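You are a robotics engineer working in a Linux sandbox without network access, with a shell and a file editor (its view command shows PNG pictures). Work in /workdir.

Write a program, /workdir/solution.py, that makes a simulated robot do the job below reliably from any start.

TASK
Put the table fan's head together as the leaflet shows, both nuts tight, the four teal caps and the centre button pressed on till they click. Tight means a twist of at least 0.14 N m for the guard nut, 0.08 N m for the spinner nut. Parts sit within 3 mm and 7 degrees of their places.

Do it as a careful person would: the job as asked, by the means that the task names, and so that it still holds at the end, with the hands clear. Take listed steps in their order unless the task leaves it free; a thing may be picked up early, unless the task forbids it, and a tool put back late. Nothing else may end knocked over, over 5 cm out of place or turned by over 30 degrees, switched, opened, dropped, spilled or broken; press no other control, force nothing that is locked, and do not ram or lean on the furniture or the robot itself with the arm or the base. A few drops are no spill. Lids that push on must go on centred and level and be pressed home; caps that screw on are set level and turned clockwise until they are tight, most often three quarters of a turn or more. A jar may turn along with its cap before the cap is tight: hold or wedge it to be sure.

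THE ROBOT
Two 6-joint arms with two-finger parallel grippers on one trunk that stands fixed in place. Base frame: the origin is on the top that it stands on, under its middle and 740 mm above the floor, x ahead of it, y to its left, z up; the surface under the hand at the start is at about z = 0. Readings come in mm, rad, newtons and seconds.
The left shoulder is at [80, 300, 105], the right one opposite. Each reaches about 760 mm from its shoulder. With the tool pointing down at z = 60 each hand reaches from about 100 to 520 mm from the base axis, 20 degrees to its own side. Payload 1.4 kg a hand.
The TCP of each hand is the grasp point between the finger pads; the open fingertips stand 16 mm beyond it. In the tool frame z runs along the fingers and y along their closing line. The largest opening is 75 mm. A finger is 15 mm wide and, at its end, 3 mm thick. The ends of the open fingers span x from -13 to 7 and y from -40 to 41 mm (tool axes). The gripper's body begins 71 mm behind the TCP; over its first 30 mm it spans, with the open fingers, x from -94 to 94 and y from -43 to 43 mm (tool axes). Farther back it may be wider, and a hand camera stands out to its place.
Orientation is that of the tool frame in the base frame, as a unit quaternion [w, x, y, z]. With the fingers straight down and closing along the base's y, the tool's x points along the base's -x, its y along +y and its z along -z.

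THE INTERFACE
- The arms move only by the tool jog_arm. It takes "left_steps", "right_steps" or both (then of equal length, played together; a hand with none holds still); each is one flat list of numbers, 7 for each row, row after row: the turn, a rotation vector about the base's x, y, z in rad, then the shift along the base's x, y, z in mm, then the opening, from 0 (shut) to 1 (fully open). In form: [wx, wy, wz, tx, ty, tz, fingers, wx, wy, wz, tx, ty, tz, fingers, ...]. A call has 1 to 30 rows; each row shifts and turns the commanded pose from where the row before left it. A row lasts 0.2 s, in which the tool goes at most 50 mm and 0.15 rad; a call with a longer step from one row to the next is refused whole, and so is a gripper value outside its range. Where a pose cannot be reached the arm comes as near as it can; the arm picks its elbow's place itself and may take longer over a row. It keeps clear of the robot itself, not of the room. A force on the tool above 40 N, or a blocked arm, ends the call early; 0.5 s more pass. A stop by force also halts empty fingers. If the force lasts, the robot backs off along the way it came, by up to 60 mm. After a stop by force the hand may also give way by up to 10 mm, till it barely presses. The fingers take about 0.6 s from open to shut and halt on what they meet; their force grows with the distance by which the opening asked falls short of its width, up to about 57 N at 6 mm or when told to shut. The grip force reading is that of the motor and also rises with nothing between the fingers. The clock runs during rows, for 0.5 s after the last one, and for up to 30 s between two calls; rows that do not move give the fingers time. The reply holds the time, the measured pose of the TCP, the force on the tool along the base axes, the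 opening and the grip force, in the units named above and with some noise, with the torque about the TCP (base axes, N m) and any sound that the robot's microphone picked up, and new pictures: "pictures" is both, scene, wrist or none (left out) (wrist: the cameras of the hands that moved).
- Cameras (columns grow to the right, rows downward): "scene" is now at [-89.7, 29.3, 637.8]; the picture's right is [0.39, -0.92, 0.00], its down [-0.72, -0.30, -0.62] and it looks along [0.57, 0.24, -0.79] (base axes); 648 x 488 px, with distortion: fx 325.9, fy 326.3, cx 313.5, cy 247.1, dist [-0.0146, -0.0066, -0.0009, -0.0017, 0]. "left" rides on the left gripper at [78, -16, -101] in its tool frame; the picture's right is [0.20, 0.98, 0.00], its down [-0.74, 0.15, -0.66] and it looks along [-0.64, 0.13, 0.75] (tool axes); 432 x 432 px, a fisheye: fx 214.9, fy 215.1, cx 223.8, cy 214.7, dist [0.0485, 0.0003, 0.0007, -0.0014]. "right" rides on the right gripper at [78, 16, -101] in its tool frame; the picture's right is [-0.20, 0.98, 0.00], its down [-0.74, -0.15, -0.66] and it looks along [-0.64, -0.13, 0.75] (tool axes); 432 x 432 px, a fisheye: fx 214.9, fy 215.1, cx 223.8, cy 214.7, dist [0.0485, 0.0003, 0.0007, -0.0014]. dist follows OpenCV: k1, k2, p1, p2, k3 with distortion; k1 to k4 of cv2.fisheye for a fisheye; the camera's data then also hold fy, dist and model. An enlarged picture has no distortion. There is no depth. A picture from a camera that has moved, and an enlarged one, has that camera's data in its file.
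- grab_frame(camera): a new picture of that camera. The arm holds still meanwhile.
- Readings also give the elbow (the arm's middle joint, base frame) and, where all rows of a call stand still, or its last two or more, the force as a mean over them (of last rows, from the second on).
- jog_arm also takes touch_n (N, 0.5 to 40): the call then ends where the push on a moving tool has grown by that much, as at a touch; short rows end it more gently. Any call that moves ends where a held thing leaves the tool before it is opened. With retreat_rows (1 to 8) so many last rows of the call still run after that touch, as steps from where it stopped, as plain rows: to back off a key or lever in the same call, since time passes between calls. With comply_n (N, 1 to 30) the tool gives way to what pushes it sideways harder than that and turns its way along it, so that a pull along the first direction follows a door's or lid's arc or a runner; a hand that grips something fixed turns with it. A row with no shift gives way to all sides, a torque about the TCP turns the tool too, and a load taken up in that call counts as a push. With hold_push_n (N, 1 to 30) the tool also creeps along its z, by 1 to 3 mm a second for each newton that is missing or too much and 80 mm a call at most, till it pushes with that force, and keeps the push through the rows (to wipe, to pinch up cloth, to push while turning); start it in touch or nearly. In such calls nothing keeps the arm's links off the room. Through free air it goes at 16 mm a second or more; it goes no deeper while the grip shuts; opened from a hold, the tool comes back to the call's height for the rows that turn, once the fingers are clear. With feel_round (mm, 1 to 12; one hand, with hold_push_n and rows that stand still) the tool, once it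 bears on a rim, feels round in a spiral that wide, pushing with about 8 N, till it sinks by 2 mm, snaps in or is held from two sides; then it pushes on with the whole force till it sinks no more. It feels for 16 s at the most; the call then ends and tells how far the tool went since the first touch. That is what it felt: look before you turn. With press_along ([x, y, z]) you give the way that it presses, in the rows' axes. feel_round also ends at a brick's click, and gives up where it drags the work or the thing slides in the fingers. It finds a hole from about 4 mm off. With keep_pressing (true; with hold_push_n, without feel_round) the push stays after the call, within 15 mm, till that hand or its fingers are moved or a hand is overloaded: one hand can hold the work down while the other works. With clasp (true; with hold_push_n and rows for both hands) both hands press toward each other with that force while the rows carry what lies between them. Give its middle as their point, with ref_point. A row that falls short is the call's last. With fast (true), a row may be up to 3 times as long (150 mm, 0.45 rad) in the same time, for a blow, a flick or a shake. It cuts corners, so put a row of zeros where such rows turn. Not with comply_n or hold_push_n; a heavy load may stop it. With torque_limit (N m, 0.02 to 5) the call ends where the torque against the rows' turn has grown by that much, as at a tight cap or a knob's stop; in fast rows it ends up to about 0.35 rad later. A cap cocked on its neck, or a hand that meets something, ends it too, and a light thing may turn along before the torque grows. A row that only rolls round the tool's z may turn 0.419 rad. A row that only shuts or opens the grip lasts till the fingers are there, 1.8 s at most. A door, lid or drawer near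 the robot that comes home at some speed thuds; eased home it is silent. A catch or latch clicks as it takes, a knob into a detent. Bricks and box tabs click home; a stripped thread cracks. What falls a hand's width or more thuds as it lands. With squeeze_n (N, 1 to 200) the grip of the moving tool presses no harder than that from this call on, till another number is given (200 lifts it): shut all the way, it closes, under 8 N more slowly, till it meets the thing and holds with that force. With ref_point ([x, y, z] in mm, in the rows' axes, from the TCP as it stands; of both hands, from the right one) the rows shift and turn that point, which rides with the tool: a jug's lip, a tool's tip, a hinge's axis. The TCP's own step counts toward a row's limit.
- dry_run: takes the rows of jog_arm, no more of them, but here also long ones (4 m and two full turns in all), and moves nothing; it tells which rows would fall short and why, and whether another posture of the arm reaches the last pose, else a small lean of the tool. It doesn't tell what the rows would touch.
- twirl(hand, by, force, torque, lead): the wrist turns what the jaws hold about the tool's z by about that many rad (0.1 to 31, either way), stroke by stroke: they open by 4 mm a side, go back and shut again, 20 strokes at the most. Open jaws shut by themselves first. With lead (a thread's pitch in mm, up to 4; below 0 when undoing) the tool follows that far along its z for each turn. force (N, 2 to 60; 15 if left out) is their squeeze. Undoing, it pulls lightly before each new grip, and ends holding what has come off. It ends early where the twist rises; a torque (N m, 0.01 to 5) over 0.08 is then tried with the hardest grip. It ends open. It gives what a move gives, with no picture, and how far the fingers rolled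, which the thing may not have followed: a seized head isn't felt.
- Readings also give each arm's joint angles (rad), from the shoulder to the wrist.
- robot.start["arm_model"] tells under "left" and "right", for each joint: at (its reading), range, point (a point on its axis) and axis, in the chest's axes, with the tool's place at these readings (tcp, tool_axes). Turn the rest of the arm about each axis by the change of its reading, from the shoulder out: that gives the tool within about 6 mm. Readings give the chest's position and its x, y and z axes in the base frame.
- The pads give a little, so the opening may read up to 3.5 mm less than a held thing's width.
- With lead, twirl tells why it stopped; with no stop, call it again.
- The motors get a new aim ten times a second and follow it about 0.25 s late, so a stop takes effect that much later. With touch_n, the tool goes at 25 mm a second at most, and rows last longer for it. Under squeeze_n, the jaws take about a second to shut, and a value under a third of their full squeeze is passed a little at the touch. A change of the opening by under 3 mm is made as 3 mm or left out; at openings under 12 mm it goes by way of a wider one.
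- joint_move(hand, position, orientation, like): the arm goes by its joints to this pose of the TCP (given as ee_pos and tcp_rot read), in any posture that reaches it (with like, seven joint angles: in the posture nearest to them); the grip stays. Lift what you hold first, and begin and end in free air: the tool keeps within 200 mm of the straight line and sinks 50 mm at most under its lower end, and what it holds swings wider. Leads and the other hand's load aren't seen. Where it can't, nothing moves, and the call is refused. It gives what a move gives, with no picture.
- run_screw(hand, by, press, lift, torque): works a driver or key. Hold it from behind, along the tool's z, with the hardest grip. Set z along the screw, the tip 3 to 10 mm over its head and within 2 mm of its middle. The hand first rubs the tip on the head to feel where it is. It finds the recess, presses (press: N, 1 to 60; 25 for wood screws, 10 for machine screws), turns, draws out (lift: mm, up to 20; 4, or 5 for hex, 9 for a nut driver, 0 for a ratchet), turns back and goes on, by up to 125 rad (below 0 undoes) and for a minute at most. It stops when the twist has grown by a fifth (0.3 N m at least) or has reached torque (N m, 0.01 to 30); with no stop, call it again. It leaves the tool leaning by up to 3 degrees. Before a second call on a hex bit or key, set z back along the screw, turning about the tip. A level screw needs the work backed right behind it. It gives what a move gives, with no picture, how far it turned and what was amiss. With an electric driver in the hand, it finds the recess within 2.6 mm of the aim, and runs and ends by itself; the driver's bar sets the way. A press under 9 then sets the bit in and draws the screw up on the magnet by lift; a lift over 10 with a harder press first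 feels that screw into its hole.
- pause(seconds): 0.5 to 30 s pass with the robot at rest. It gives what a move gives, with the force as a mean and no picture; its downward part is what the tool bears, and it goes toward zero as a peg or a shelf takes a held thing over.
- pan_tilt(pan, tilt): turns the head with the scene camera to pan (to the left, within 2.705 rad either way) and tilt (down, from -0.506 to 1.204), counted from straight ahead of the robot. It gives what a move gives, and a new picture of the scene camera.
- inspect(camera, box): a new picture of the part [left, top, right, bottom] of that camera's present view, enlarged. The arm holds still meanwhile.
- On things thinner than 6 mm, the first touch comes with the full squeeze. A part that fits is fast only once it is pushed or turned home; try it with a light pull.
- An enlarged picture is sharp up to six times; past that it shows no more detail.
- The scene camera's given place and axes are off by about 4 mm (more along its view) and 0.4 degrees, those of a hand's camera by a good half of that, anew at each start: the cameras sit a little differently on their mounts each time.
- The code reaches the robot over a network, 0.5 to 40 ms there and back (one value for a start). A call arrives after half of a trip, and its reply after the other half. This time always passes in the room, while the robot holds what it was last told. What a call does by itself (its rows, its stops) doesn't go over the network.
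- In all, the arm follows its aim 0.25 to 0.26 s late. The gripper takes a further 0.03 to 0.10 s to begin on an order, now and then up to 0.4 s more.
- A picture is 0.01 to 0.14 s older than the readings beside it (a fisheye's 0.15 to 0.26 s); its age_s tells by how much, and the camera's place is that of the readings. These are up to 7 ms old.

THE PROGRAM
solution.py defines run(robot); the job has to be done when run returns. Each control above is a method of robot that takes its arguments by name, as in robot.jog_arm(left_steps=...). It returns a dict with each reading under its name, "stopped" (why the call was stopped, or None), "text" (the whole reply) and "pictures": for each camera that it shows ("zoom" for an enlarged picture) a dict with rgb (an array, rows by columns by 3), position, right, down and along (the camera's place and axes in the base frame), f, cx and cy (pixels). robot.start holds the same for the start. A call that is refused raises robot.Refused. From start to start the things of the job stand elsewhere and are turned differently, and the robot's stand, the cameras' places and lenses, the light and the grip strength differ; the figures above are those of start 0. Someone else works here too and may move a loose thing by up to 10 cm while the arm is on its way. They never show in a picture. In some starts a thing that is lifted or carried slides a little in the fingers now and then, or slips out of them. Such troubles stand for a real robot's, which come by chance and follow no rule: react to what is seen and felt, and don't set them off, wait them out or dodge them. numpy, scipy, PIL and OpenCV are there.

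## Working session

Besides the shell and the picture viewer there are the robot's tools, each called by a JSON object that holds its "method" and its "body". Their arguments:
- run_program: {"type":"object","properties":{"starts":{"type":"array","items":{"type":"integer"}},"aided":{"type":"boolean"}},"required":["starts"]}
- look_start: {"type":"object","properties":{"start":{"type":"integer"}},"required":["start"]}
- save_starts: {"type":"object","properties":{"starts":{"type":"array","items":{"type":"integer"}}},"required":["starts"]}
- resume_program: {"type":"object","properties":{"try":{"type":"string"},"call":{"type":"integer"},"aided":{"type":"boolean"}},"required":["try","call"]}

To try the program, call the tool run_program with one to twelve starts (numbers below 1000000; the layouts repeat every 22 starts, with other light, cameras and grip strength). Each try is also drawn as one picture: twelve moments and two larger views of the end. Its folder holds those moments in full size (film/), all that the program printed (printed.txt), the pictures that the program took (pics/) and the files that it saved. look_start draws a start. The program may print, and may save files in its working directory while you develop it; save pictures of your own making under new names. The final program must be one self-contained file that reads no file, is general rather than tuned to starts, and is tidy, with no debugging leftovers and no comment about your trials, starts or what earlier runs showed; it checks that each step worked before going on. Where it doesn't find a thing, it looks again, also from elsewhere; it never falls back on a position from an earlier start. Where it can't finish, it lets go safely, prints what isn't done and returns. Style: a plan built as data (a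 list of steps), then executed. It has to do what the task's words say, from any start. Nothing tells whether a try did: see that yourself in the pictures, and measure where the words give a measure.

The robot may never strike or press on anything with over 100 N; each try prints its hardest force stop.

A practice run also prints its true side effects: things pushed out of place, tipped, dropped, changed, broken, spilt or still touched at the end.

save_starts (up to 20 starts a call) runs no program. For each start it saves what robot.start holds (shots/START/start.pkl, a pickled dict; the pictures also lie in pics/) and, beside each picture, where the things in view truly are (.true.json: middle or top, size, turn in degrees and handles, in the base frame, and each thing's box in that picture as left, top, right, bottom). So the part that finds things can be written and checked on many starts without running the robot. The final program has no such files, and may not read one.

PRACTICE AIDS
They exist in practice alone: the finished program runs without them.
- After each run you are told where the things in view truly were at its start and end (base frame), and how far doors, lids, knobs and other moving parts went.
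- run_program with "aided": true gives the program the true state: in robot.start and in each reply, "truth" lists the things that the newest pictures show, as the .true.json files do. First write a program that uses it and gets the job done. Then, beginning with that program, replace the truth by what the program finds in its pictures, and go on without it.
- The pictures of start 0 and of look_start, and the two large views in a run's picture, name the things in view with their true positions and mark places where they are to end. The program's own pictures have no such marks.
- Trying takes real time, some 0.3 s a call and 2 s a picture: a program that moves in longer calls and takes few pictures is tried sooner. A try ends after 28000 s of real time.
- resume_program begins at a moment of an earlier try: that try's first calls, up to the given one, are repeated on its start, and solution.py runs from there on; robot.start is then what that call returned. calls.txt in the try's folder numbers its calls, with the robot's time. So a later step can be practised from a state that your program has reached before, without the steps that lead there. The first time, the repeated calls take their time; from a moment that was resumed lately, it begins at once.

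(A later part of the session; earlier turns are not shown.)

```bash
cd /workdir/dev; cat e_arm.py f_hand.py g_room.py
```

```text
# ---------------------------------------------------------------- the arm

class Arm:
    """The left arm's kinematics as read and as they truly are.

    fix holds what the readings miss: the joints' offsets, their sag under gravity, and the seats of the base and the hand.
    """

    SPREAD = np.r_[[0.05] * 6, [1e-6, 0.003, 0.003, 0.02, 0.02, 1e-6], 40, 40, 25, 0.02, 0.02, 0.15, [3] * 3, [0.008] * 3]
    LINK_MASSES = (0, 1.47, 0.98, 0.47, 0.4, 0.8)
    STIFFNESS = np.array([75, 75, 68, 9.6, 9.6, 9.6])
    ELBOW_STRETCHED, RESERVE = 0.3, np.array([0, 0, 0.25, 0, 0, 0])

    def __init__(self, start):
        model = start["arm_model"]["left"]
        chest = pose(start["chest position"], rotation_of(start["chest axes"]))
        self.moving = [k for k, (low, high) in enumerate(model["range"]) if high > low]
        self.home, self.limits = np.array(model["at"])[self.moving], np.array(model["range"])[self.moving]
        self.limits[2, 0] = self.ELBOW_STRETCHED
        self.pivots = carry(chest, np.array(model["point"])[self.moving])
        self.axes = np.array(model["axis"])[self.moving] @ chest[:3, :3].T
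        self.axes /= np.linalg.norm(self.axes, axis=1, keepdims=True)
        self.tool = chest @ pose(model["tcp"], rotation_of(model["tool_axes"]))
        self.twists = np.zeros((6, 4, 4))
        for twist, axis, pivot in zip(self.twists, self.axes, self.pivots):
            twist[:3, :3], twist[:3, 3] = skew(axis), np.cross(pivot, axis)
        self.twists_twice = self.twists @ self.twists
        p = self.pivots
        self.mass_centres = np.array([p[0], (p[1] + p[2]) / 2, (p[2] + p[3]) / 2, (p[3] + p[4]) / 2,
                                      p[5] + 20 * self.axes[5], p[5] - 45 * self.axes[5]])
        self.fix, self.base_seat, self.hand_seat, self.sightings = np.zeros(24), np.eye(4), np.eye(4), []

    def links(self, joints):
        """How each link has moved from its home, and the joints' axes and pivots."""
        angle = (joints - self.home)[:, None, None]
        links = np.eye(4) + np.sin(angle) * self.twists + (1 - np.cos(angle)) * self.twists_twice
        for k in range(1, 6):
            links[k] = links[k - 1] @ links[k]
        turns = links[:, :3, :3]
        return links, (turns @ self.axes[..., None])[..., 0], (turns @ self.pivots[..., None])[..., 0] + links[:, :3, 3]

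    def read_pose(self, joints):
        return self.links(joints)[0][5] @ self.tool

    def loads(self, joints):
        """The torque of gravity about each joint, in N m."""
        links, axes, pivots = self.links(joints)
        centres = (links[:, :3, :3] @ self.mass_centres[..., None])[..., 0] + links[:, :3, 3]
        weights = 9.81e-3 * np.array(self.LINK_MASSES)
        levers = np.cumsum((weights[:, None] * centres)[::-1], 0)[::-1] - np.cumsum(weights[::-1])[::-1, None] * pivots
        return axes[:, 1] * levers[:, 0] - axes[:, 0] * levers[:, 1]

    def bend(self, joints):
        return self.fix[:6] + self.fix[6:12] * self.loads(joints)

    def true_pose(self, joints, read=None):
        """Where the tool truly is; read is its pose reading, which is finer than the joints' own."""
        bent = self.read_pose(joints + self.bend(joints))
        if read is not None:
            bent = bent @ inverse(self.read_pose(joints)) @ read
        return self.base_seat @ bent @ self.hand_seat

    def nearest(self, goal, joints):
        """The joint readings near the given ones that truly put the tool nearest to the goal, and how far off it stays."""
        aim = inverse(self.base_seat) @ goal @ inverse(self.hand_seat)
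        low, high = self.limits.T
        bend, lever = self.bend(joints), np.array([1, 1, 1, 200, 200, 200])
        for attempt in range(30):
            links, axes, pivots = self.links(joints + bend)
            here = links[5] @ self.tool
            miss = gap(aim, here) * lever
            if miss @ miss < 4e-4:
                break
            slope = np.c_[np.cross(axes, here[:3, 3] - pivots), axes] * lever
            pull = slope @ miss
            slope[(joints <= low) & (pull < 0) | (joints >= high) & (pull > 0)] = 0
            step = np.linalg.solve(slope @ slope.T + (1 + 0.02 * miss @ miss) * np.eye(6), slope @ miss)
            joints, before = np.clip(joints + step * min(1, 0.5 / max(np.abs(step).max(), 1e-9)), low, high), joints
            if attempt > 3 and np.abs(joints - before).max() < 1e-4 * math.sqrt(miss @ miss):
                break
        return joints + bend - self.bend(joints), math.sqrt(miss @ miss)

    def solve(self, goal, joints, margin=0.0):
        """The joint readings near the given ones that truly put the tool at the goal, with the margin to spare, or None."""
        joints, off = self.nearest(goal, joints)
        return joints if off < 0.1 and self.room(joints) >= margin else None

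    def strain(self, joints, point, force):
        """How far the joints' aims must lie beyond them for the tool to push with the force (N) at its point."""
        links, axes, pivots = self.links(joints)
        return np.cross(axes, (carry(links[5] @ self.tool, point) - pivots) / 1000) @ force / self.STIFFNESS

    def room(self, joints):
        return min((joints - self.limits[:, 0] - self.RESERVE).min(), (self.limits[:, 1] - joints).min())

    def bearing(self, point):
        return math.atan2(point[1] - self.pivots[0, 1], point[0] - self.pivots[0, 0])

    def learn(self, joints, read, fit, known, axes=range(6)):
        """Refines fix by the sighting of a thing whose pose is known in the given ones of its six axes."""
        axes = list(axes)
        spread = np.linalg.inv(fit.information + np.diag([1e-3] * 3 + [10.0] * 3)) + np.diag([0.5] * 3 + [0.002] * 3) ** 2
        weight = np.linalg.inv(np.linalg.cholesky(spread[np.ix_(axes, axes)])) @ np.eye(6)[axes]
        self.sightings.append((joints, read, inverse(self.true_pose(joints, read)) @ fit.at, known, weight))
        for _ in range(3):
            normal, pull = np.diag(self.SPREAD ** -2.0), -self.fix / self.SPREAD ** 2
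            for joints, read, seen, known, weight in self.sightings:
                tool = self.true_pose(joints, read)
                thing = tool @ seen
                _, axes, pivots = self.links(joints + self.bend(joints))
                axes, pivots = axes @ self.base_seat[:3, :3].T, carry(self.base_seat, pivots)
                by_joint = np.c_[np.cross(axes, thing[:3, 3] - pivots), axes].T
                by_base = seat_slope(np.eye(3), thing[:3, 3] - self.base_seat[:3, 3])
                by_hand = seat_slope(tool[:3, :3], thing[:3, 3] - tool[:3, 3])
                slope = weight @ np.c_[by_joint, by_joint * self.loads(joints), by_base, by_hand]
                miss = weight @ gap(known, thing)
                trust = 1 / (1 + miss @ miss / 25) if len(self.sightings) > 6 else 1.0
                normal, pull = normal + trust * slope.T @ slope, pull + trust * slope.T @ miss
            self.fix = self.fix + np.linalg.solve(normal, pull)
            self.base_seat, self.hand_seat = nudged(np.eye(4), self.fix[12:18]), nudged(np.eye(4), self.fix[18:])

    def anchor(self):
        """Moves the true frame so that the arm's base stands in it as it is read; gives that move."""
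        move = inverse(upright(self.base_seat[:3, 3] * [1, 1, 0], yaw_of(self.base_seat)))
        self.base_seat = move @ self.base_seat
        return move


def seat_slope(axes, lever):
    """How a pose at the end of the lever follows small shifts and turns along the axes."""
    return np.block([[axes, -skew(lever) @ axes], [np.zeros((3, 3)), axes]])


# ---------------------------------------------------------------- the hand and its camera

FULL_OPENING = 75.0
STILL = np.zeros(6)


class Trouble(Exception):
    """A move or a step has not gone as it should."""


def camera_of(picture):
    return pose(picture["position"], rotation_of([picture["right"], picture["down"], picture["along"]]))


class Hand:
    """The left hand, moved and seen in true coordinates.

    aim holds the joint angles at which the last command is expected to leave the arm; moves are steps from there.
    """

    def __init__(self, robot):
        self.robot, self.arm, self.opening = robot, Arm(robot.start), FULL_OPENING
        self.sounds = []
        self.note(robot.pause(seconds=0.5))
        self.aim = self.here()
        self.lens = robot.grab_frame(camera="left")["pictures"]["left"]
        self.mount = inverse(self.read) @ camera_of(self.lens)

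    def note(self, reply):
        w, x, y, z = reply["left_tcp_rot"]
        self.read = pose(reply["left_ee_pos"], Rotation.from_quat([x, y, z, w]).as_matrix())
        self.joints = np.array(reply["left_joint angles"])[self.arm.moving]
        self.force, self.moment = np.array(reply.get("left_mean force", reply["left_force"])), np.array(reply["left_moment"])
        self.width, self.stopped, self.reply = reply["left_gripper_width"], reply["stopped"], reply
        self.sounds += [line for line in reply["text"].splitlines() if line.startswith("heard")]

    def rest(self):
        """Waits till the arm stands still."""
        stopped = self.stopped
        for _ in range(5):
            before = self.read
            self.note(self.robot.pause(seconds=0.5))
            if np.linalg.norm(gap(self.read, before)[:3]) < 0.8:
                break
        self.stopped = stopped

    @property
    def at(self):
        return self.arm.true_pose(self.joints, self.read)

    @property
    def tip(self):
        return carry(self.at, TIP)

    def here(self):
        """The joint readings, refined by the pose reading."""
        joints = self.arm.solve(self.at, self.joints, -1.0)
        return self.joints if joints is None else joints

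    def trim(self, share=1.0):
        """Corrects the aim by where the arm has come to rest in free air."""
        self.aim = self.aim + share * (self.here() - self.aim)

    def rows(self, path, pace):
        """Rows for jog_arm along a path of joint angles, and the angles after each; the tool goes at most pace mm in a row."""
        rows, stops = [], []
        for start, end in zip(path, path[1:]):
            count = 1
            while np.abs(end - start).max() > 1e-6:
                joints = [start + (end - start) * k / count for k in range(count + 1)]
                poses = [self.arm.read_pose(angles) for angles in joints]
                steps = np.array([gap(b, a) for a, b in zip(poses, poses[1:])])
                excess = max(np.linalg.norm(steps[:, :3], axis=1).max() / pace, np.linalg.norm(steps[:, 3:], axis=1).max() / 0.145)
                if excess <= 1:
                    rows, stops = rows + list(steps), stops + joints[1:]
                    break
                count = max(count + 1, int(count * excess))
        return rows, stops

    def flat(self, rows):
        return [float(value) for row in rows for value in (*row[3:], *row[:3], self.opening / FULL_OPENING)]

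    def drive(self, path, pace=20.0, before=0, after=1, **options):
        """Commands a path of joint angles, with so many still rows before and after it."""
        low, high = self.arm.limits.T
        rows, stops = self.rows([self.aim, *(np.clip(joints, low + 0.01, high - 0.01) for joints in path)], pace)
        stops = [self.aim] * before + stops + [stops[-1] if stops else self.aim] * after
        rows = [STILL] * before + rows + [STILL] * after
        for first in range(0, len(rows), 30):
            self.note(self.robot.jog_arm(left_steps=self.flat(rows[first:first + 30]), **options))
            self.aim = self.here() if self.stopped else stops[:first + 30][-1]
            if self.stopped and "torque" in self.stopped:
                break
            if self.stopped:
                raise Trouble(f"the arm was stopped: {self.stopped.split(';')[0]}")

    def chain(self, poses):
        """The joint angles that lead from here through the poses, as nearly as the arm gets to them."""
        path = [self.joints]
        for goal in poses:
            joints, off = self.arm.nearest(goal, path[-1])
            if off > 8:
                raise Trouble("a pose is out of reach")
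            path.append(joints)
        return path[1:]

    def follow(self, poses, pace=20.0, pushes=None, **options):
        """Goes through the poses; at each it pushes down with its one of the pushes (N)."""
        path = self.chain(poses)
        if pushes is not None:
            path = [joints + self.arm.strain(joints, TIP, -push * UP) for joints, push in zip(path, pushes)]
        self.drive(path, pace, **options)

    def glide(self, goal, pace=20.0, **options):
        """Moves along a straight line."""
        self.follow(between(self.at, goal), pace, **options)

    def settle(self, goal, across=0.6, upright=1.2, tries=7):
        """Creeps to the goal, in free air, till the readings are that near to it."""
        for _ in range(tries):
            miss = gap(goal, self.at)
            if math.hypot(*miss[:2]) < across and abs(miss[2]) < upright and np.linalg.norm(miss[3:]) < DEG:
                break
            self.trim(0.9)
            self.glide(goal, np.clip(np.linalg.norm(miss[:3]) / 6, 0.5, 6.0))

    def sink(self, goal, push):
        """Creeps straight down till the tool is at the goal; where it bears on something before that, it pushes down (N)."""
        self.trim()
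        height = self.at[2, 3] - goal[2, 3]
        for left in np.arange(height - 2.5, -6.0, -2.5):
            self.follow([shifted(goal, left * UP)], 0.7)
            if self.at[2, 3] < goal[2, 3] + 0.3:
                return
            if self.force[2] > 2.0:
                break
        self.follow([shifted(goal, (self.at[2, 3] - goal[2, 3] - 0.5) * UP)], 2.0, [push], after=2)

    def ease(self):
        """Takes any push off."""
        self.drive([self.here()], 10.0)

    def set_fingers(self, opening, **options):
        self.opening = min(opening, FULL_OPENING)
        self.drive([], **options)

    def has_clicked(self):
        return any("snap" in sound or "click" in sound for sound in self.sounds)

    def view_of(self, picture):
        view = View(picture, self.at @ self.mount)
        view.joints, view.read = self.joints, self.read
        return view

    def frame(self):
        return self.view_of(self.robot.grab_frame(camera="left")["pictures"]["left"])

    def zoom(self, points, border=4.0):
        """An enlarged view of the points and a border (mm) around them, or None if they are out of sight."""
        wide = View(self.lens, self.at @ self.mount)
        pixels = wide.pixels(points)
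        pixels = pixels[wide.shows(pixels)]
        if len(pixels) < 0.3 * len(points):
            return None
        middle = (pixels.min(0) + pixels.max(0)) / 2
        half = max(np.ptp(pixels, axis=0).max() / 2 + border * wide.scale(np.mean(points, 0)), 30)
        box = np.clip(np.r_[middle - half, middle + half], 0, np.tile(wide.size - 1, 2))
        return self.view_of(self.robot.inspect(camera="left", box=[float(edge) for edge in box])["pictures"]["zoom"])

    def fingers(self):
        return finger_mesh(self.width), self.at


def between(start, goal, length=12.0, angle=0.1):
    """Poses along the straight line from start (left out) to goal."""
    step = gap(goal, start)
    count = math.ceil(max(np.linalg.norm(step[:3]) / length, np.linalg.norm(step[3:]) / angle, 1e-6))
    return [nudged(start, step * k / count) for k in range(1, count + 1)]


# ---------------------------------------------------------------- room for the hand

BOARD = 11.0
TIP = np.array([7.5, 0.0, 16.0])
OWN_SIDE = -60.0
OTHER_SIDE = np.array([(x, OWN_SIDE - 130, 0, 130, 0, 300) for x in range(380, 800, 50)], float)


class Part:
    """A thing and where it was last seen; once it sits on a host, it goes along with that."""

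    def __init__(self, kind, local, host=None):
        self.kind, self.local, self.host = kind, local, host

    @property
    def at(self):
        return self.host.at @ self.local if self.host else self.local

    @at.setter
    def at(self, there):
        self.local, self.host = there, None

    @property
    def tipped(self):
        return tilt_of(self.at) > 10 * DEG

    @property
    def place(self):
        return self.at[:3, 3]

    @property
    def screen(self):
        return self.kind.mesh, self.at

    @property
    def ball(self):
        return carry(self.at, UP * self.kind.height / 2), math.hypot(self.kind.radius, self.kind.height / 2)

    def rings(self):
        rings = self.kind.bulk.copy()
        feet = carry(self.at, rings[:, [0, 1, 4]])
        rings[:, 5] += feet[:, 2] - rings[:, 4]
        rings[:, [0, 1, 4]] = feet
        return rings


def rings_of(parts):
    return np.vstack([part.rings() for part in parts] + [OTHER_SIDE])


def clearance(points, rings, enough=30.0):
    """The least distance from the points to the rings, up to enough; it is below 0 inside them."""
    low, high = points.min(0) - enough, points.max(0) + enough
    rings = rings[(rings[:, :2] + rings[:, 3:4] > low[:2]).all(1) & (rings[:, :2] - rings[:, 3:4] < high[:2]).all(1) & (rings[:, 5] > low[2])]
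    points = points[points[:, 2] < rings[:, 5].max(initial=-1e3) + enough]
    if not len(points):
        return enough
    off = np.hypot(points[:, :1] - rings[:, 0], points[:, 1:2] - rings[:, 1])
    beside = np.maximum(np.where(rings[:, 2] > 0, rings[:, 2], -1e3) - off, off - rings[:, 3])
    above = np.maximum(rings[:, 4] - points[:, 2:], points[:, 2:] - rings[:, 5])
    return min(enough, np.where((beside > 0) & (above > 0), np.hypot(beside, above), np.maximum(beside, above)).min())


def strewn(corners, pitch):
    """Points over a quad, at most pitch apart."""
    a, b, c, d = corners
    u, v = (np.linspace(0, 1, 2 + int(max(np.linalg.norm(p), np.linalg.norm(q)) / pitch))
            for p, q in ((b - a, c - d), (d - a, c - b)))
    u, v = (grid.reshape(-1, 1) for grid in np.meshgrid(u, v))
    return (a * (1 - u) + b * u) * (1 - v) + (d * (1 - u) + c * u) * v


def skin(mesh, pitch):
    points = np.vstack([strewn(corners, pitch) for corners in mesh.points[mesh.quads]])
    return points[np.unique(np.rint(points * 2 / pitch), axis=0, return_index=True)[1]]


def block(low, high):
    (x0, y0, z0), (x1, y1, z1) = low, high
    outline = np.array([(x0, y0), (x1, y0), (x1, y1), (x0, y1)], float)
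    middle = np.tile(outline.mean(0), (4, 1))
    return [np.c_[ring, np.full(4, z)] for ring, z in ((middle, z0), (outline, z0), (outline, z1), (middle, z1))]


class HandBulk:
    """Points over the hand, in the tool's frame."""

    def __init__(self):
        camera = [carry(pose((84, -18, -110), turn([0, -42 * DEG, 0])), ring) for ring in block((-13, -14, -13), (13, 14, 13))]
        body = Mesh(block((-95, -45, -95), (10, 45, -62)), lathe([(30, -150), (30, -95)], 12, (-44, 0)),
                    lathe([(0, -215), (45, -215), (45, -150)], 12, (-44, 0)), block((-16, -22, -128), (70, 4, -108)), camera)
        self.body, self.fingers = skin(body, 14.0), skin(finger_mesh(0.02), 7.0)

    def points(self, opening):
        return np.vstack([self.body, self.fingers + np.sign(self.fingers[:, 1:2]) * [0, opening / 2, 0]])


def gripping(point, azimuth, lean):
    """The tool's pose with the lowest corners of its fingertips to both sides of the point."""
    axes = leaning(azimuth, lean)
    return pose(point - axes @ TIP, axes)


def stance_of(tool):
    """The azimuth and the lean of a tool."""
    azimuth = math.atan2(-tool[0, 1], tool[1, 1])
    return azimuth, math.atan2(tool[:3, 2] @ heading(azimuth), -tool[2, 2])
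```

```bash
cd /workdir/dev; cat d_parts.py h_bench.py; cat x_debug.py full.py t7.py t11.py
```

```text
# ---------------------------------------------------------------- the parts, each about the middle of its foot

WHITE, BLACK = (1, 1, 1), (-1, -1, -1)
PEG_SHOULDER, REAR_GUARD_FOOT, FRONT_GUARD_FOOT = 8.0, 62.0, 34.0
PIN_CIRCLE = 91.0
PIN_PLACES = [PIN_CIRCLE * heading((k + 0.5) * math.pi / 2) for k in range(4)]
BLADE = np.array([(14.1, -4.9, 3.0), (39.4, -17.5, 1.4), (54.2, -16.5, 2.4), (63.4, -6.4, 4.8), (66.1, 12.7, 8.5),
                  (59.9, 29.9, 12.6), (48.7, 41.0, 15.5), (38.4, 41.7, 16.8), (29.4, 32.2, 15.8), (21.3, 17.8, 13.5),
                  (12.8, 8.6, 11.1)])
BANDS = list(zip((22, 40, 52, 60, 66, 71, 75, 78), (40, 52, 60, 66, 71, 75, 78, 80)))


def dome(radius, hub, depth):
    """How far a guard's wires lie off its rim."""
    return depth * math.sqrt(1 - (max(radius - hub, 0) / (80 - hub)) ** 2)


def housing_mesh():
    body = square([(0, 0), (32, 0), (32, 59)], 11.7, 4) + square([(29.5, 62), (0, 62)], 11.5, 4)
    return Mesh(body, square([(12, 62), (12, 64.5), (0, 64.5)]), lathe([(10, 64.5), (10, 77), (0, 77)]),
                lathe([(3, 77), (3, 114), (2, 115), (0, 115)], 16), square([(44.5, 0), (44.5, 30), (32.3, 30), (32.3, 0)]))


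def rim(foot, top):
    return lathe([(79, foot), (81, foot), (81, top), (79, top), (79, foot)], 32)


def posts(shoulder):
    return [lathe([(0, 31), (8, 31), (8, shoulder), (3, shoulder), (3, 47), (2, 48), (0, 48)], 16, at) for at in PIN_PLACES]


def hub(foot):
    return lathe([(r, foot + z) for r, z in ((6.2, 0), (22, 0), (22, 8), (21, 9), (7.2, 9), (6.2, 8), (6.2, 0))])


def rear_guard_mesh():
    plate = lathe([(27, 0), (27, 3)])
    hole = [np.c_[12.4 * ring[:, :2] / np.abs(ring[:, :2]).max(1, keepdims=True), ring[:, 2]] for ring in plate]
    return Mesh(rim(24, 34), [hole[0], *plate, hole[1], hole[0]], *posts(34), tone=WHITE)


def front_guard_mesh():
    eyes = [lathe([(3.4, 0), (8, 0), (8, 3), (3.4, 3), (3.4, 0)], 16, at) for at in PIN_PLACES]
    return Mesh(rim(0, 10), hub(33), *eyes, tone=WHITE)


def propeller_mesh():
    middle, thick = np.tile(BLADE.mean(0), (len(BLADE), 1)), 1.6 * UP
    blades = [[carry(upright((0, 0, 0), k * 120 * DEG), ring) for ring in (middle - thick, BLADE - thick, BLADE, middle)]
              for k in range(3)]
    return Mesh(lathe([(3.2, 0), (15, 0), (15, 19.2), (14.2, 20), (3.2, 20), (3.2, 0)]), *blades, tone=(-1, 0, 1))


def finger_mesh(width):
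    """Both fingers in the tool's frame, from sections (z, least and greatest x, inner and outer y)."""
    sections = [(-58, -95, 8.7, 2.9, 2.9), (-58, -95, 8.7, 2.9, 25), (-28, -40.6, 8.2, 1.4, 13.2), (-12.8, -27.5, 8, 0, 7.2),
                (15, -5.4, 7.5, 0, 2.8), (16, -4, 6.7, 0.1, 2.3), (16, 0, 0, 1, 1)]
    rings = np.array([[(x0, y0, z), (x1, y0, z), (x1, y1, z), (x0, y1, z)] for z, x0, x1, y0, y1 in sections]) + [0, width / 2, 0]
    return Mesh(rings, rings[:, ::-1] * [1, -1, 1], tone=BLACK)


class Kind:
    """A sort of part. Its bulk is a list of upright rings (x, y, inner and outer radius, foot, top); it looks alike
    again after a turn by period; a guard's wires run along wire (radius, height)."""

    def __init__(self, name, mesh, bulk, period=None, wire=()):
        self.name, self.mesh, self.bulk, self.period, self.wire = name, mesh, np.array(bulk, float), period, wire
        self.height = self.bulk[:, 5].max()
        self.radius = (np.hypot(*self.bulk[:, :2].T) + self.bulk[:, 3]).max()


HOUSING = Kind("housing", housing_mesh(),
               [(0, 0, 0, 45, 0, 30), *[(x, y, 0, 15, 0, 30) for x in (-33, 33) for y in (-33, 33)], (0, 0, 0, 41, 0, 62),
                (0, 0, 0, 10, 0, 77), (0, 0, 0, 3, 0, 115)], 90 * DEG)
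REAR_GUARD = Kind("rear guard", rear_guard_mesh(),
                  [(0, 0, 0, 27, 0, 3), *[(0, 0, inner, outer, 23 - dome(inner, 27, 22), 25 - dome(outer, 27, 22)) for inner, outer in BANDS],
                   (0, 0, 79, 81, 24, 34), *[(*at[:2], 0, 8, 30, 34) for at in PIN_PLACES],
                   *[(*at[:2], 0, 3, 34, 48) for at in PIN_PLACES]], 90 * DEG,
                  [(radius, 24 - dome(radius, 27, 22)) for radius in range(36, 77, 4)])
FRONT_GUARD = Kind("front guard", front_guard_mesh(),
                   [(0, 0, 0, 22, 33, 42), *[(0, 0, 0, outer, 0, 11 + dome((inner + outer) / 2, 22, 26)) for inner, outer in BANDS],
                    (0, 0, 0, 81, 0, 10), *[(*at[:2], 0, 8, 0, 3) for at in PIN_PLACES]], 90 * DEG,
                   [(radius, 10 + dome(radius, 22, 26)) for radius in range(32, 77, 4)])
CAGE = Kind("cage", Mesh(rim(24, 44), hub(67), *posts(37), tone=WHITE),
            np.vstack([REAR_GUARD.bulk, FRONT_GUARD.bulk + np.array([0, 0, 0, 0, 1, 1]) * FRONT_GUARD_FOOT]), 90 * DEG)
PROPELLER = Kind("propeller", propeller_mesh(),
                 [(0, 0, 0, 15, 0, 20), *[(*carry(upright((0, 0, 0), k * 120 * DEG), (x, y, 0))[:2], 0, r, 0, top)
                                         for k in range(3) for x, y, r, top in ((45, 25, 18, 17), (48, 0, 19, 10), (22, 5, 11, 13))]],
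                 120 * DEG)
GUARD_NUT = Kind("guard nut", Mesh(lobed([(10.6, 0, 0), (19.1, 1.4, 0), (20, 1.4, 0.9), (20, 1.4, 11.1), (19.1, 1.4, 12), (10.6, 0, 12), (10.6, 0, 0)]),
                                   tone=(1, 0.3, 1)), [(0, 0, 10, 20, 0, 12)], 36 * DEG)
SPINNER_NUT = Kind("spinner nut", Mesh(lobed([(0, 0, 0), (13, 1, 0), (13, 1, 8.8), (12.4, 0, 8.81), (12.4, 0, 12.9), (8.4, 0, 17), (0, 0, 17)]),
                                       tone=(1, 0, -1)), [(0, 0, 0, 13, 0, 17)], 36 * DEG)
SPACER = Kind("spacer", Mesh(lathe([(3.3, 0), (7.5, 0), (7.5, 10), (4.1, 10), (3.3, 9.2), (3.3, 0)]), tone=BLACK), [(0, 0, 0, 7.5, 0, 10)])
CAP = Kind("cap", Mesh(lathe([(0, 0), (7.5, 0), (7.5, 13), (6.5, 14), (0, 14)]), tone=(-1, 0.5, 0.5)), [(0, 0, 0, 7.5, 0, 14)])
BUTTON = Kind("button", Mesh(lathe([(0, 0), (6, 0), (6, 5.4), (17, 5.4), (17, 12), (15, 14), (0, 14)], 32), tone=(1, 0.5, -1)),
              [(0, 0, 0, 17, 0, 14)])
STAND = Kind("ring stand", Mesh(lathe([(6.5, 0), (13, 0), (13, 8), (6.5, 8), (6.5, 0)]), tone=(1, 0.3, -0.5)), [(0, 0, 0, 13, 0, 8)])
PEG = Kind("peg", Mesh(lathe([(0, 0), (6, 0), (6, 8), (0, 8)])), [(0, 0, 0, 6, 0, 8), (0, 0, 0, 3, 0, 16)])


# ---------------------------------------------------------------- looking and moving among the parts

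FREE = 12.0
RESTING = (6, 6, 1.5, 0.01, 0.01, 0.3)
TIPPED = (8, 8, 5, 0.2, 0.2, 0.3)


class Bench:
    """The hand among the parts."""

    def __init__(self, robot):
        self.robot, self.hand, self.bulk = robot, Hand(robot), HandBulk()
        self.arm, self.parts, self.housing = self.hand.arm, [], None
        self.held, self.in_hand, self.came_from = None, None, None

    def others(self, *left_out):
        return [part for part in self.parts if part is not self.held and part not in left_out]

    def moving_points(self):
        points = self.bulk.points(max(self.hand.opening, self.hand.width))
        if self.held:
            points = np.vstack([points, carry(self.in_hand, skin(self.held.kind.mesh, 9.0))])
        return points

    def room_along(self, path, points, rings):
        """The least clearance of the tool's points, from the rings and the board, on a path of joint readings."""
        least = 30.0
        for start, end in zip(path, path[1:]):
            count = 1 + int(np.abs(end - start) @ [50, 50, 35, 20, 15, 10])
            for k in range(count + 1):
                there = carry(self.arm.true_pose(start + (end - start) * k / count), points)
                least = min(least, clearance(there, rings), there[:, 2].min() - BOARD)
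        return least

    def allowed(self, path):
        """Whether the robot agrees to the path of joint readings."""
        shares = np.arange(0, 1, 1 / np.clip(28 // len(path), 1, 4))
        stops = [start + (end - start) * share for start, end in zip(path, path[1:]) for share in shares] + [path[-1]] * 2
        poses = [self.arm.read_pose(joints) for joints in stops]
        try:
            text = self.robot.dry_run(left_steps=self.hand.flat([gap(b, a) for a, b in zip(poses, poses[1:])]))["text"]
        except self.robot.Refused:
            return False
        return "fall short" not in text

    def raised(self, tool, joints, height):
        """Joint readings with the fingertips at least that high, leaning more or drawn back where need be."""
        tip, (azimuth, lean) = carry(tool, TIP), stance_of(tool)
        if tip[2] >= height:
            return joints
        for more, back in ((0, 0), (5, 0), (10, 0), (15, 10), (10, 30), (20, 30), (10, 60), (25, 60), (15, 100)):
            point = np.r_[tip[:2], height] - back * heading(self.arm.bearing(tip))
            found = self.arm.solve(gripping(point, azimuth, lean + more * DEG), joints, 0.02)
            if found is not None:
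                return found
        return None

    def rise(self, by):
        """Lifts the empty fingers straight up."""
        hand = self.hand
        path = [self.raised(hand.at, hand.joints, hand.tip[2] + by * share) for share in (0.5, 1.0)]
        hand.drive([joints for joints in path if joints is not None], 10.0, after=0)

    def arches(self, ends, points, rings, wanted):
        """Paths up, across and down between the ends, each with how far it falls short of the wanted clearance."""
        for height in (0, 60, 90, 120, 150, 175, 200, 230):
            up, down = (self.raised(self.arm.true_pose(joints), joints, height) for joints in ends)
            if up is not None and down is not None:
                legs = zip(([ends[0], up], [up, down], [down, ends[1]]), (wanted[0], FREE, wanted[1]))
                yield max((least - self.room_along(leg, points, rings)) / max(1.5, least - 3) for leg, least in legs), [ends[0], up, down, ends[1]]

    def detours(self, ends, points, rings, wanted):
        """Paths between the ends, found by random steps from both; once in the open, they stay there."""
        trees, dice = [[([joints], least)] for joints, least in zip(ends, wanted)], np.random.default_rng(0)
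        for count in range(1200):
            tree, other = trees[count % 2], trees[1 - count % 2]
            path, least = max((tree[k] for k in dice.integers(len(tree), size=2)), key=lambda branch: branch[1])
            tool, step = self.arm.true_pose(path[-1]), dice.normal([0, 0, 1, 0, 0]) * dice.choice([0.4, 1.0]) * [30, 30, 25, 0.3, 0.1]
            azimuth, lean = stance_of(tool) + step[3:]
            joints = self.arm.solve(gripping(carry(tool, TIP) + step[:3], azimuth, np.clip(lean, 0, 65 * DEG)), path[-1], 0.02)
            if joints is not None and self.room_along([path[-1], joints], points, rings) >= least:
                path, least = path + [joints], np.clip(self.room_along([joints, joints], points, rings) - 1, least, FREE)
                tree.append((path, least))
                rest, also = other[dice.integers(len(other))]
                if min(least, also) == FREE and self.room_along([joints, rest[-1]], points, rings) >= FREE:
                    yield self.shortened((path + rest[::-1])[::1 - 2 * (count % 2)], points, rings)

    def shortened(self, path, points, rings):
        """The path without those corners that can be cut freely."""
        short = path[:1]
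        for corner, beyond in zip(path[1:], path[2:]):
            if self.room_along([short[-1], beyond], points, rings) < FREE:
                short.append(corner)
        return short + path[-1:]

    def travel(self, goal):
        """Takes the hand to the goal over, or else round, whatever stands between."""
        ends = [self.hand.here(), self.arm.solve(goal, self.arm.home, -0.2)]
        if ends[1] is None:
            raise Trouble("a pose is out of reach")
        points, rings = self.moving_points(), rings_of(self.others())
        rooms = [self.room_along([joints, joints], points, rings) for joints in ends]
        wanted = [min(FREE, room - 0.2 * abs(room) - 0.3) for room in (rooms[0], max(rooms[1], -2.0))]

        def paths():
            arches = []
            for lack, path in self.arches(ends, points, rings, wanted):
                arches.append((-lack, path))
                if lack <= 0:
                    yield path
            say('detour', [round(float(way[0]), 2) for way in arches])
            yield from itertools.islice(self.detours(ends, points, rings, wanted), 5)
            say('tight travel')
            yield from (path for merit, path in best_first(arches) if -1 < merit < 0)

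        path = next(filter(self.allowed, paths()), None)
        if path is None:
            raise Trouble("no free way for the hand")
        self.hand.trim(0.5)
        self.hand.drive(path[1:], 12.0 if len(path) > 4 else 22.0 if self.held else 35.0, after=0)
        self.hand.rest()
        self.hand.trim(0.4)

    def screens(self, part):
        """The fingers and the parts that may hide some of this one from the camera."""
        eye, found = (self.hand.at @ self.hand.mount)[:3, 3], [self.hand.fingers()]
        middle, size = part.ball
        for other in self.parts:
            centre, radius = other.ball
            share = np.clip((centre - eye) @ (middle - eye) / np.sum((middle - eye) ** 2), 0, 1)
            if other is not part and np.linalg.norm(eye + share * (middle - eye) - centre) < radius + share * size:
                found.append(other.screen)
        return found

    def sight(self, part, reach, sigma, guesses=None, level=False, view=None):
        """Fits the part, from the guessed poses, to an enlarged picture of where it is expected."""
        mesh = part.kind.mesh
        view = view or self.hand.zoom(carry(part.at, mesh.points), reach + 2)
        if view is None:
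            return Fit(part.at, np.zeros((6, 6)), 0.0, 0), None
        screens = self.screens(part)
        fit = locate(view, mesh, guesses or [part.at], reach, sigma, screens, level)
        if part.kind.wire and part.host is None:
            fit = by_wires(view, part.kind, fit, sigma, screens)
        show(view, [(mesh, fit.at)], part.kind.name, fit, screens)
        return fit, view

    def sight_lying(self, part, reach):
        """Finds a loose part within reach of where it is thought to lie; tells whether it did."""
        kind, look = part.kind, LOOKS[part.kind]
        standing = not part.tipped and part.place[2] < BOARD + 20
        if not standing:
            fit, _ = self.sight(part, reach, TIPPED)
        else:
            eye, middle = (self.hand.at @ self.hand.mount)[:3, 3], part.ball[0]
            moves = [(middle - eye) * (BOARD + foot - part.place[2]) / (middle - eye)[2] for foot in look.feet]
            guesses = [at for move in moves for at in turned(shifted(part.at, move), kind, 12)]
            fit, view = self.sight(part, reach, RESTING, guesses, level=True)
            if kind.period and view:
                fit, _ = self.sight(part, 1, RESTING, turned(fit.at, kind, 3), level=True, view=view)
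        say(' lying', kind.name, f'{fit.quality:.2f}', fit.count, fit.at[:3, 3], gap(fit.at, part.at) * K6)
        if fit.quality < look.trusted or fit.count < 25:
            return False
        part.at = upright(fit.at[:3, 3], yaw_of(fit.at)) if standing else fit.at
        return True


def best_first(ways):
    """Those pairs of a merit and a way that have a merit, sorted by it."""
    return sorted((way for way in ways if way[0] is not None), key=lambda way: -way[0])


def turned(at, kind, step):
    """The pose at all turns that look different, so close that the part's rim goes about step mm from one to the next."""
    count = math.ceil(kind.period * kind.radius / step) if kind.period else 1
    return [at @ upright((0, 0, 0), wrap(k / count, 1) * (kind.period or 0)) for k in range(count)]


def deepened(at, eye, shares):
    """The pose at several distances along the line of sight."""
    return [shifted(at, (at[:3, 3] - eye) * share) for share in shares]

import os, pickle, time, sys, types, glob, traceback, builtins
np.set_printoptions(formatter={'float': lambda v: f'{v:.2f}'}, linewidth=200)
K6 = np.array([1, 1, 1, 1 / DEG, 1 / DEG, 1 / DEG])
SHOWN = [0]; LOG = open('log.txt', 'w', buffering=1); T0 = time.time(); CURRENT = []
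def say(*a): builtins.print(f'[{SHOWN[0]}]', *a, file=LOG)
def print(*a): builtins.print(f'[{SHOWN[0]}]', *a); say('!!', *a)
def show(view, items, name, fit=None, screens=()):
    os.makedirs('dbg', exist_ok=True); SHOWN[0] += 1
    names = {id(k.mesh): k.name for k in globals().values() if isinstance(k, Kind)}
    ref = lambda items: [(names.get(id(m), 2 * m.points[:, 1].__abs__().min()), a) for m, a in items]
    pickle.dump(dict(jpg=cv2.imencode('.jpg', view.rgb, [1, 97])[1], camera=view.camera, focal=view.focal, middle=view.middle, fisheye=view.fisheye,
                     name=name + (f' q{fit.quality:.2f} n{fit.count}' if fit else ''), items=ref(items), screens=ref(screens), truth=CURRENT[:]), open(f'dbg/{SHOWN[0]:03d}.pkl', 'wb'))
class Counter:
    def __init__(s, robot, n=0): s.r, s.n, s.start, s.Refused = robot, n, robot.start, robot.Refused
    def __getattr__(s, k):
        f = getattr(s.r, k)
        def g(**kw):
            s.n += 1; r = f(**kw)
            if k in ('inspect', 'grab_frame'): CURRENT[:] = r.get('truth') or []
            if k in ('jog_arm', 'pause'):
                extra = [l[:110] for l in r['text'].split('\n') if l[:4] not in ('left', 'righ', 'ches', 'head', '') and l[:2] != 't:']
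                if extra: say('   >>', extra)
            return r
        return g
def _module():
    m = types.ModuleType(__name__); m.__dict__.update(globals()); sys.modules[__name__] = m
class _P(pickle.Pickler):
    def persistent_id(s, o):
        if isinstance(o, Kind): return ('kind', o.name)
        if isinstance(o, Counter): return ('robot', '')
        if isinstance(o, HandBulk): return ('bulk', '')
class _U(pickle.Unpickler):
    def find_class(s, m, n):
        return globals()[n] if m in ('<run_path>', '__main__') else super().find_class(m, n)
    def persistent_load(s, p):
        return s.robot if p[0] == 'robot' else HandBulk() if p[0] == 'bulk' else {k.name: k for k in globals().values() if isinstance(k, Kind)}[p[1]]
def begin(b, name):
    b.hand.reply = dict(t=b.hand.reply['t'], left_gripper_force=0); os.makedirs('ck', exist_ok=True)
    _module(); _P(open(f'ck/{b.robot.n}.pkl', 'wb')).dump((b, b.robot.n, name)); say('==', name, 'call', b.robot.n, f't{b.hand.reply["t"]:.0f} wall{time.time() - T0:.0f} cpu{time.process_time():.0f}')
def restore(robot, run, call):
    _module(); u = _U(open(f'/workdir/runs/{run}/ck/{call}.pkl', 'rb')); u.robot = Counter(robot)
    b, u.robot.n, name = u.load()
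    b.arm.limits[2, 0] = 0.3; b.came_from = getattr(b, 'came_from', b.held and b.held.at)
    return b, name
def state(b, tag=''):
    h = b.hand; az, ln = stance_of(h.at)
    say(f'{tag} t{h.reply["t"]:.0f} tip', carry(h.at, TIP), f'az{az / DEG:.1f} lean{ln / DEG:.1f} w{h.width} g{h.reply["left_gripper_force"]}', 'F', h.force, 'M', h.moment)
_run = run
def run(robot):
    try: _run(Counter(robot))
    except Exception: print(traceback.format_exc()[-700:])
    say('== end', f'wall{time.time() - T0:.0f} cpu{time.process_time():.0f}')
def resume(robot, name, call, last=None):
    b, step = restore(robot, name, call)
    steps = preparation(b); names = [s[0] for s in steps]
    if step in names:
        if execute(b, steps[names.index(step):]): return
        step = None
    if not b.all_of(FRONT_GUARD):
        cage = b.all_of(CAGE)[0]; cage.kind = REAR_GUARD; b.parts.append(Part(FRONT_GUARD, np.eye(4))); steps = assembly(b); b.parts.pop(); cage.kind = CAGE
    else: steps = assembly(b)
    names = [s[0] for s in steps]
    print(execute(b, steps[names.index(step) if step else 0:names.index(last) + 1 if last else None]))
    if not last: execute(b, [("withdraw", b.withdraw)])
exec(open('/workdir/dev/tools.py').read())
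_load('g_room','g_spot','h_bench','h_find','i_grip','j_fit','n_plan')
_src=open('/workdir/dev/x_debug.py').read()
exec(_src[_src.index('class _U'):_src.index('def begin')])
K6 = np.array([1, 1, 1, 1 / DEG, 1 / DEG, 1 / DEG])
say=print
def show(*a,**k): pass
class FakeRobot:
    class Refused(Exception): pass
    def dry_run(s,**k): return dict(text='')
def ck(run,c):
    u=_U(open(f'/workdir/runs/{run}/ck/{c}.pkl','rb')); u.robot=FakeRobot()
    return u.load()[0]
exec(open('full.py').read())
import sys
b=ck('046_start2',639)
print(b.arm.limits.T)
rear=b.all_of(CAGE)[0]
pin=int(sys.argv[1]); gz=float(sys.argv[2])
seat=Seat(rear, PIN_PLACES[pin] + 37 * UP, [(11, 0.6)])
print(seat.at[:3,3], b.arm.bearing(seat.at[:3,3])/DEG)
rings=rings_of([p for p in b.parts if p.kind is not CAP]); 
bulk=b.bulk
def parts_clear(tool,w):
    f=bulk.fingers+np.sign(bulk.fingers[:,1:2])*[0,w/2,0]
    return clearance(carry(tool,f),rings), clearance(carry(tool,bulk.body),rings)
for lean in (22,26,30,33,37,41,45,49,52):
    row=[]
    for az in range(-100,60,10):
        tool=gripping(seat.at[:3,3]+gz*UP,az*DEG,lean*DEG)
        j,off=b.arm.nearest(tool,b.arm.home)
        j2,off2=b.arm.nearest(shifted(tool,19*UP),b.arm.home)
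        if off>0.1 or off2>.1: row.append('      -     '); continue
        view = clearance(np.linspace(carry(tool, TIP), (tool @ b.hand.mount)[:3, 3], 30)[4:], rings, 4.0)
        f,bd=parts_clear(tool,14)
        row.append(f'{min(b.arm.room(j),b.arm.room(j2))*100:3.0f}{f:3.0f}{bd:3.0f}{view:3.0f}')
    print(lean,'|'.join(row))
print('  ','|'.join(f'{a:12d}' for a in range(-100,60,10)))
exec(open('full.py').read())
import glob
for s in (0,2,3,8,16,17):
    run=f'046_start{s}'
    c=[int(l.split('call ')[1].split()[0]) for l in open(f'/workdir/runs/{run}/log.txt') if '== press cap 1' in l][0]
    b=ck(run,c); rear=b.all_of(CAGE)[0]
    for pin in (3,0,2,1):
        seat=Seat(rear, PIN_PLACES[pin] + 37 * UP, [(11, 0.6)],rest=1.4)
        caps=[p for p in b.all_of(CAP) if p.host is None]
        m,cap=best_first(((b.ways_to_take(cap, seat) or [(-99, None)])[0][0], cap) for cap in caps)[0]
        m,tool=b.ways_to_take(cap,seat)[0]
        ih=inverse(tool)@cap.at
        w=b.set_ways(cap,ih,seat)[0]
        j=b.arm.nearest(shifted(w[1],19*UP),b.arm.home)[0]
        rings=rings_of(b.others(cap))
        print(s,pin,seat.at[:3,3],f'{m:.1f}',np.array(stance_of(tool))/DEG,np.array(stance_of(w[1]))/DEG,f'elbow {j[2]:.2f} room {b.arm.room(j):.2f} clear {clearance(carry(w[1],b.bulk.points(14)),rings):.1f} view {clearance(np.linspace(carry(w[1], TIP), (w[1] @ b.hand.mount)[:3, 3], 30)[4:], rings, 4.0):.1f}')
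        seat.receive(cap)
```

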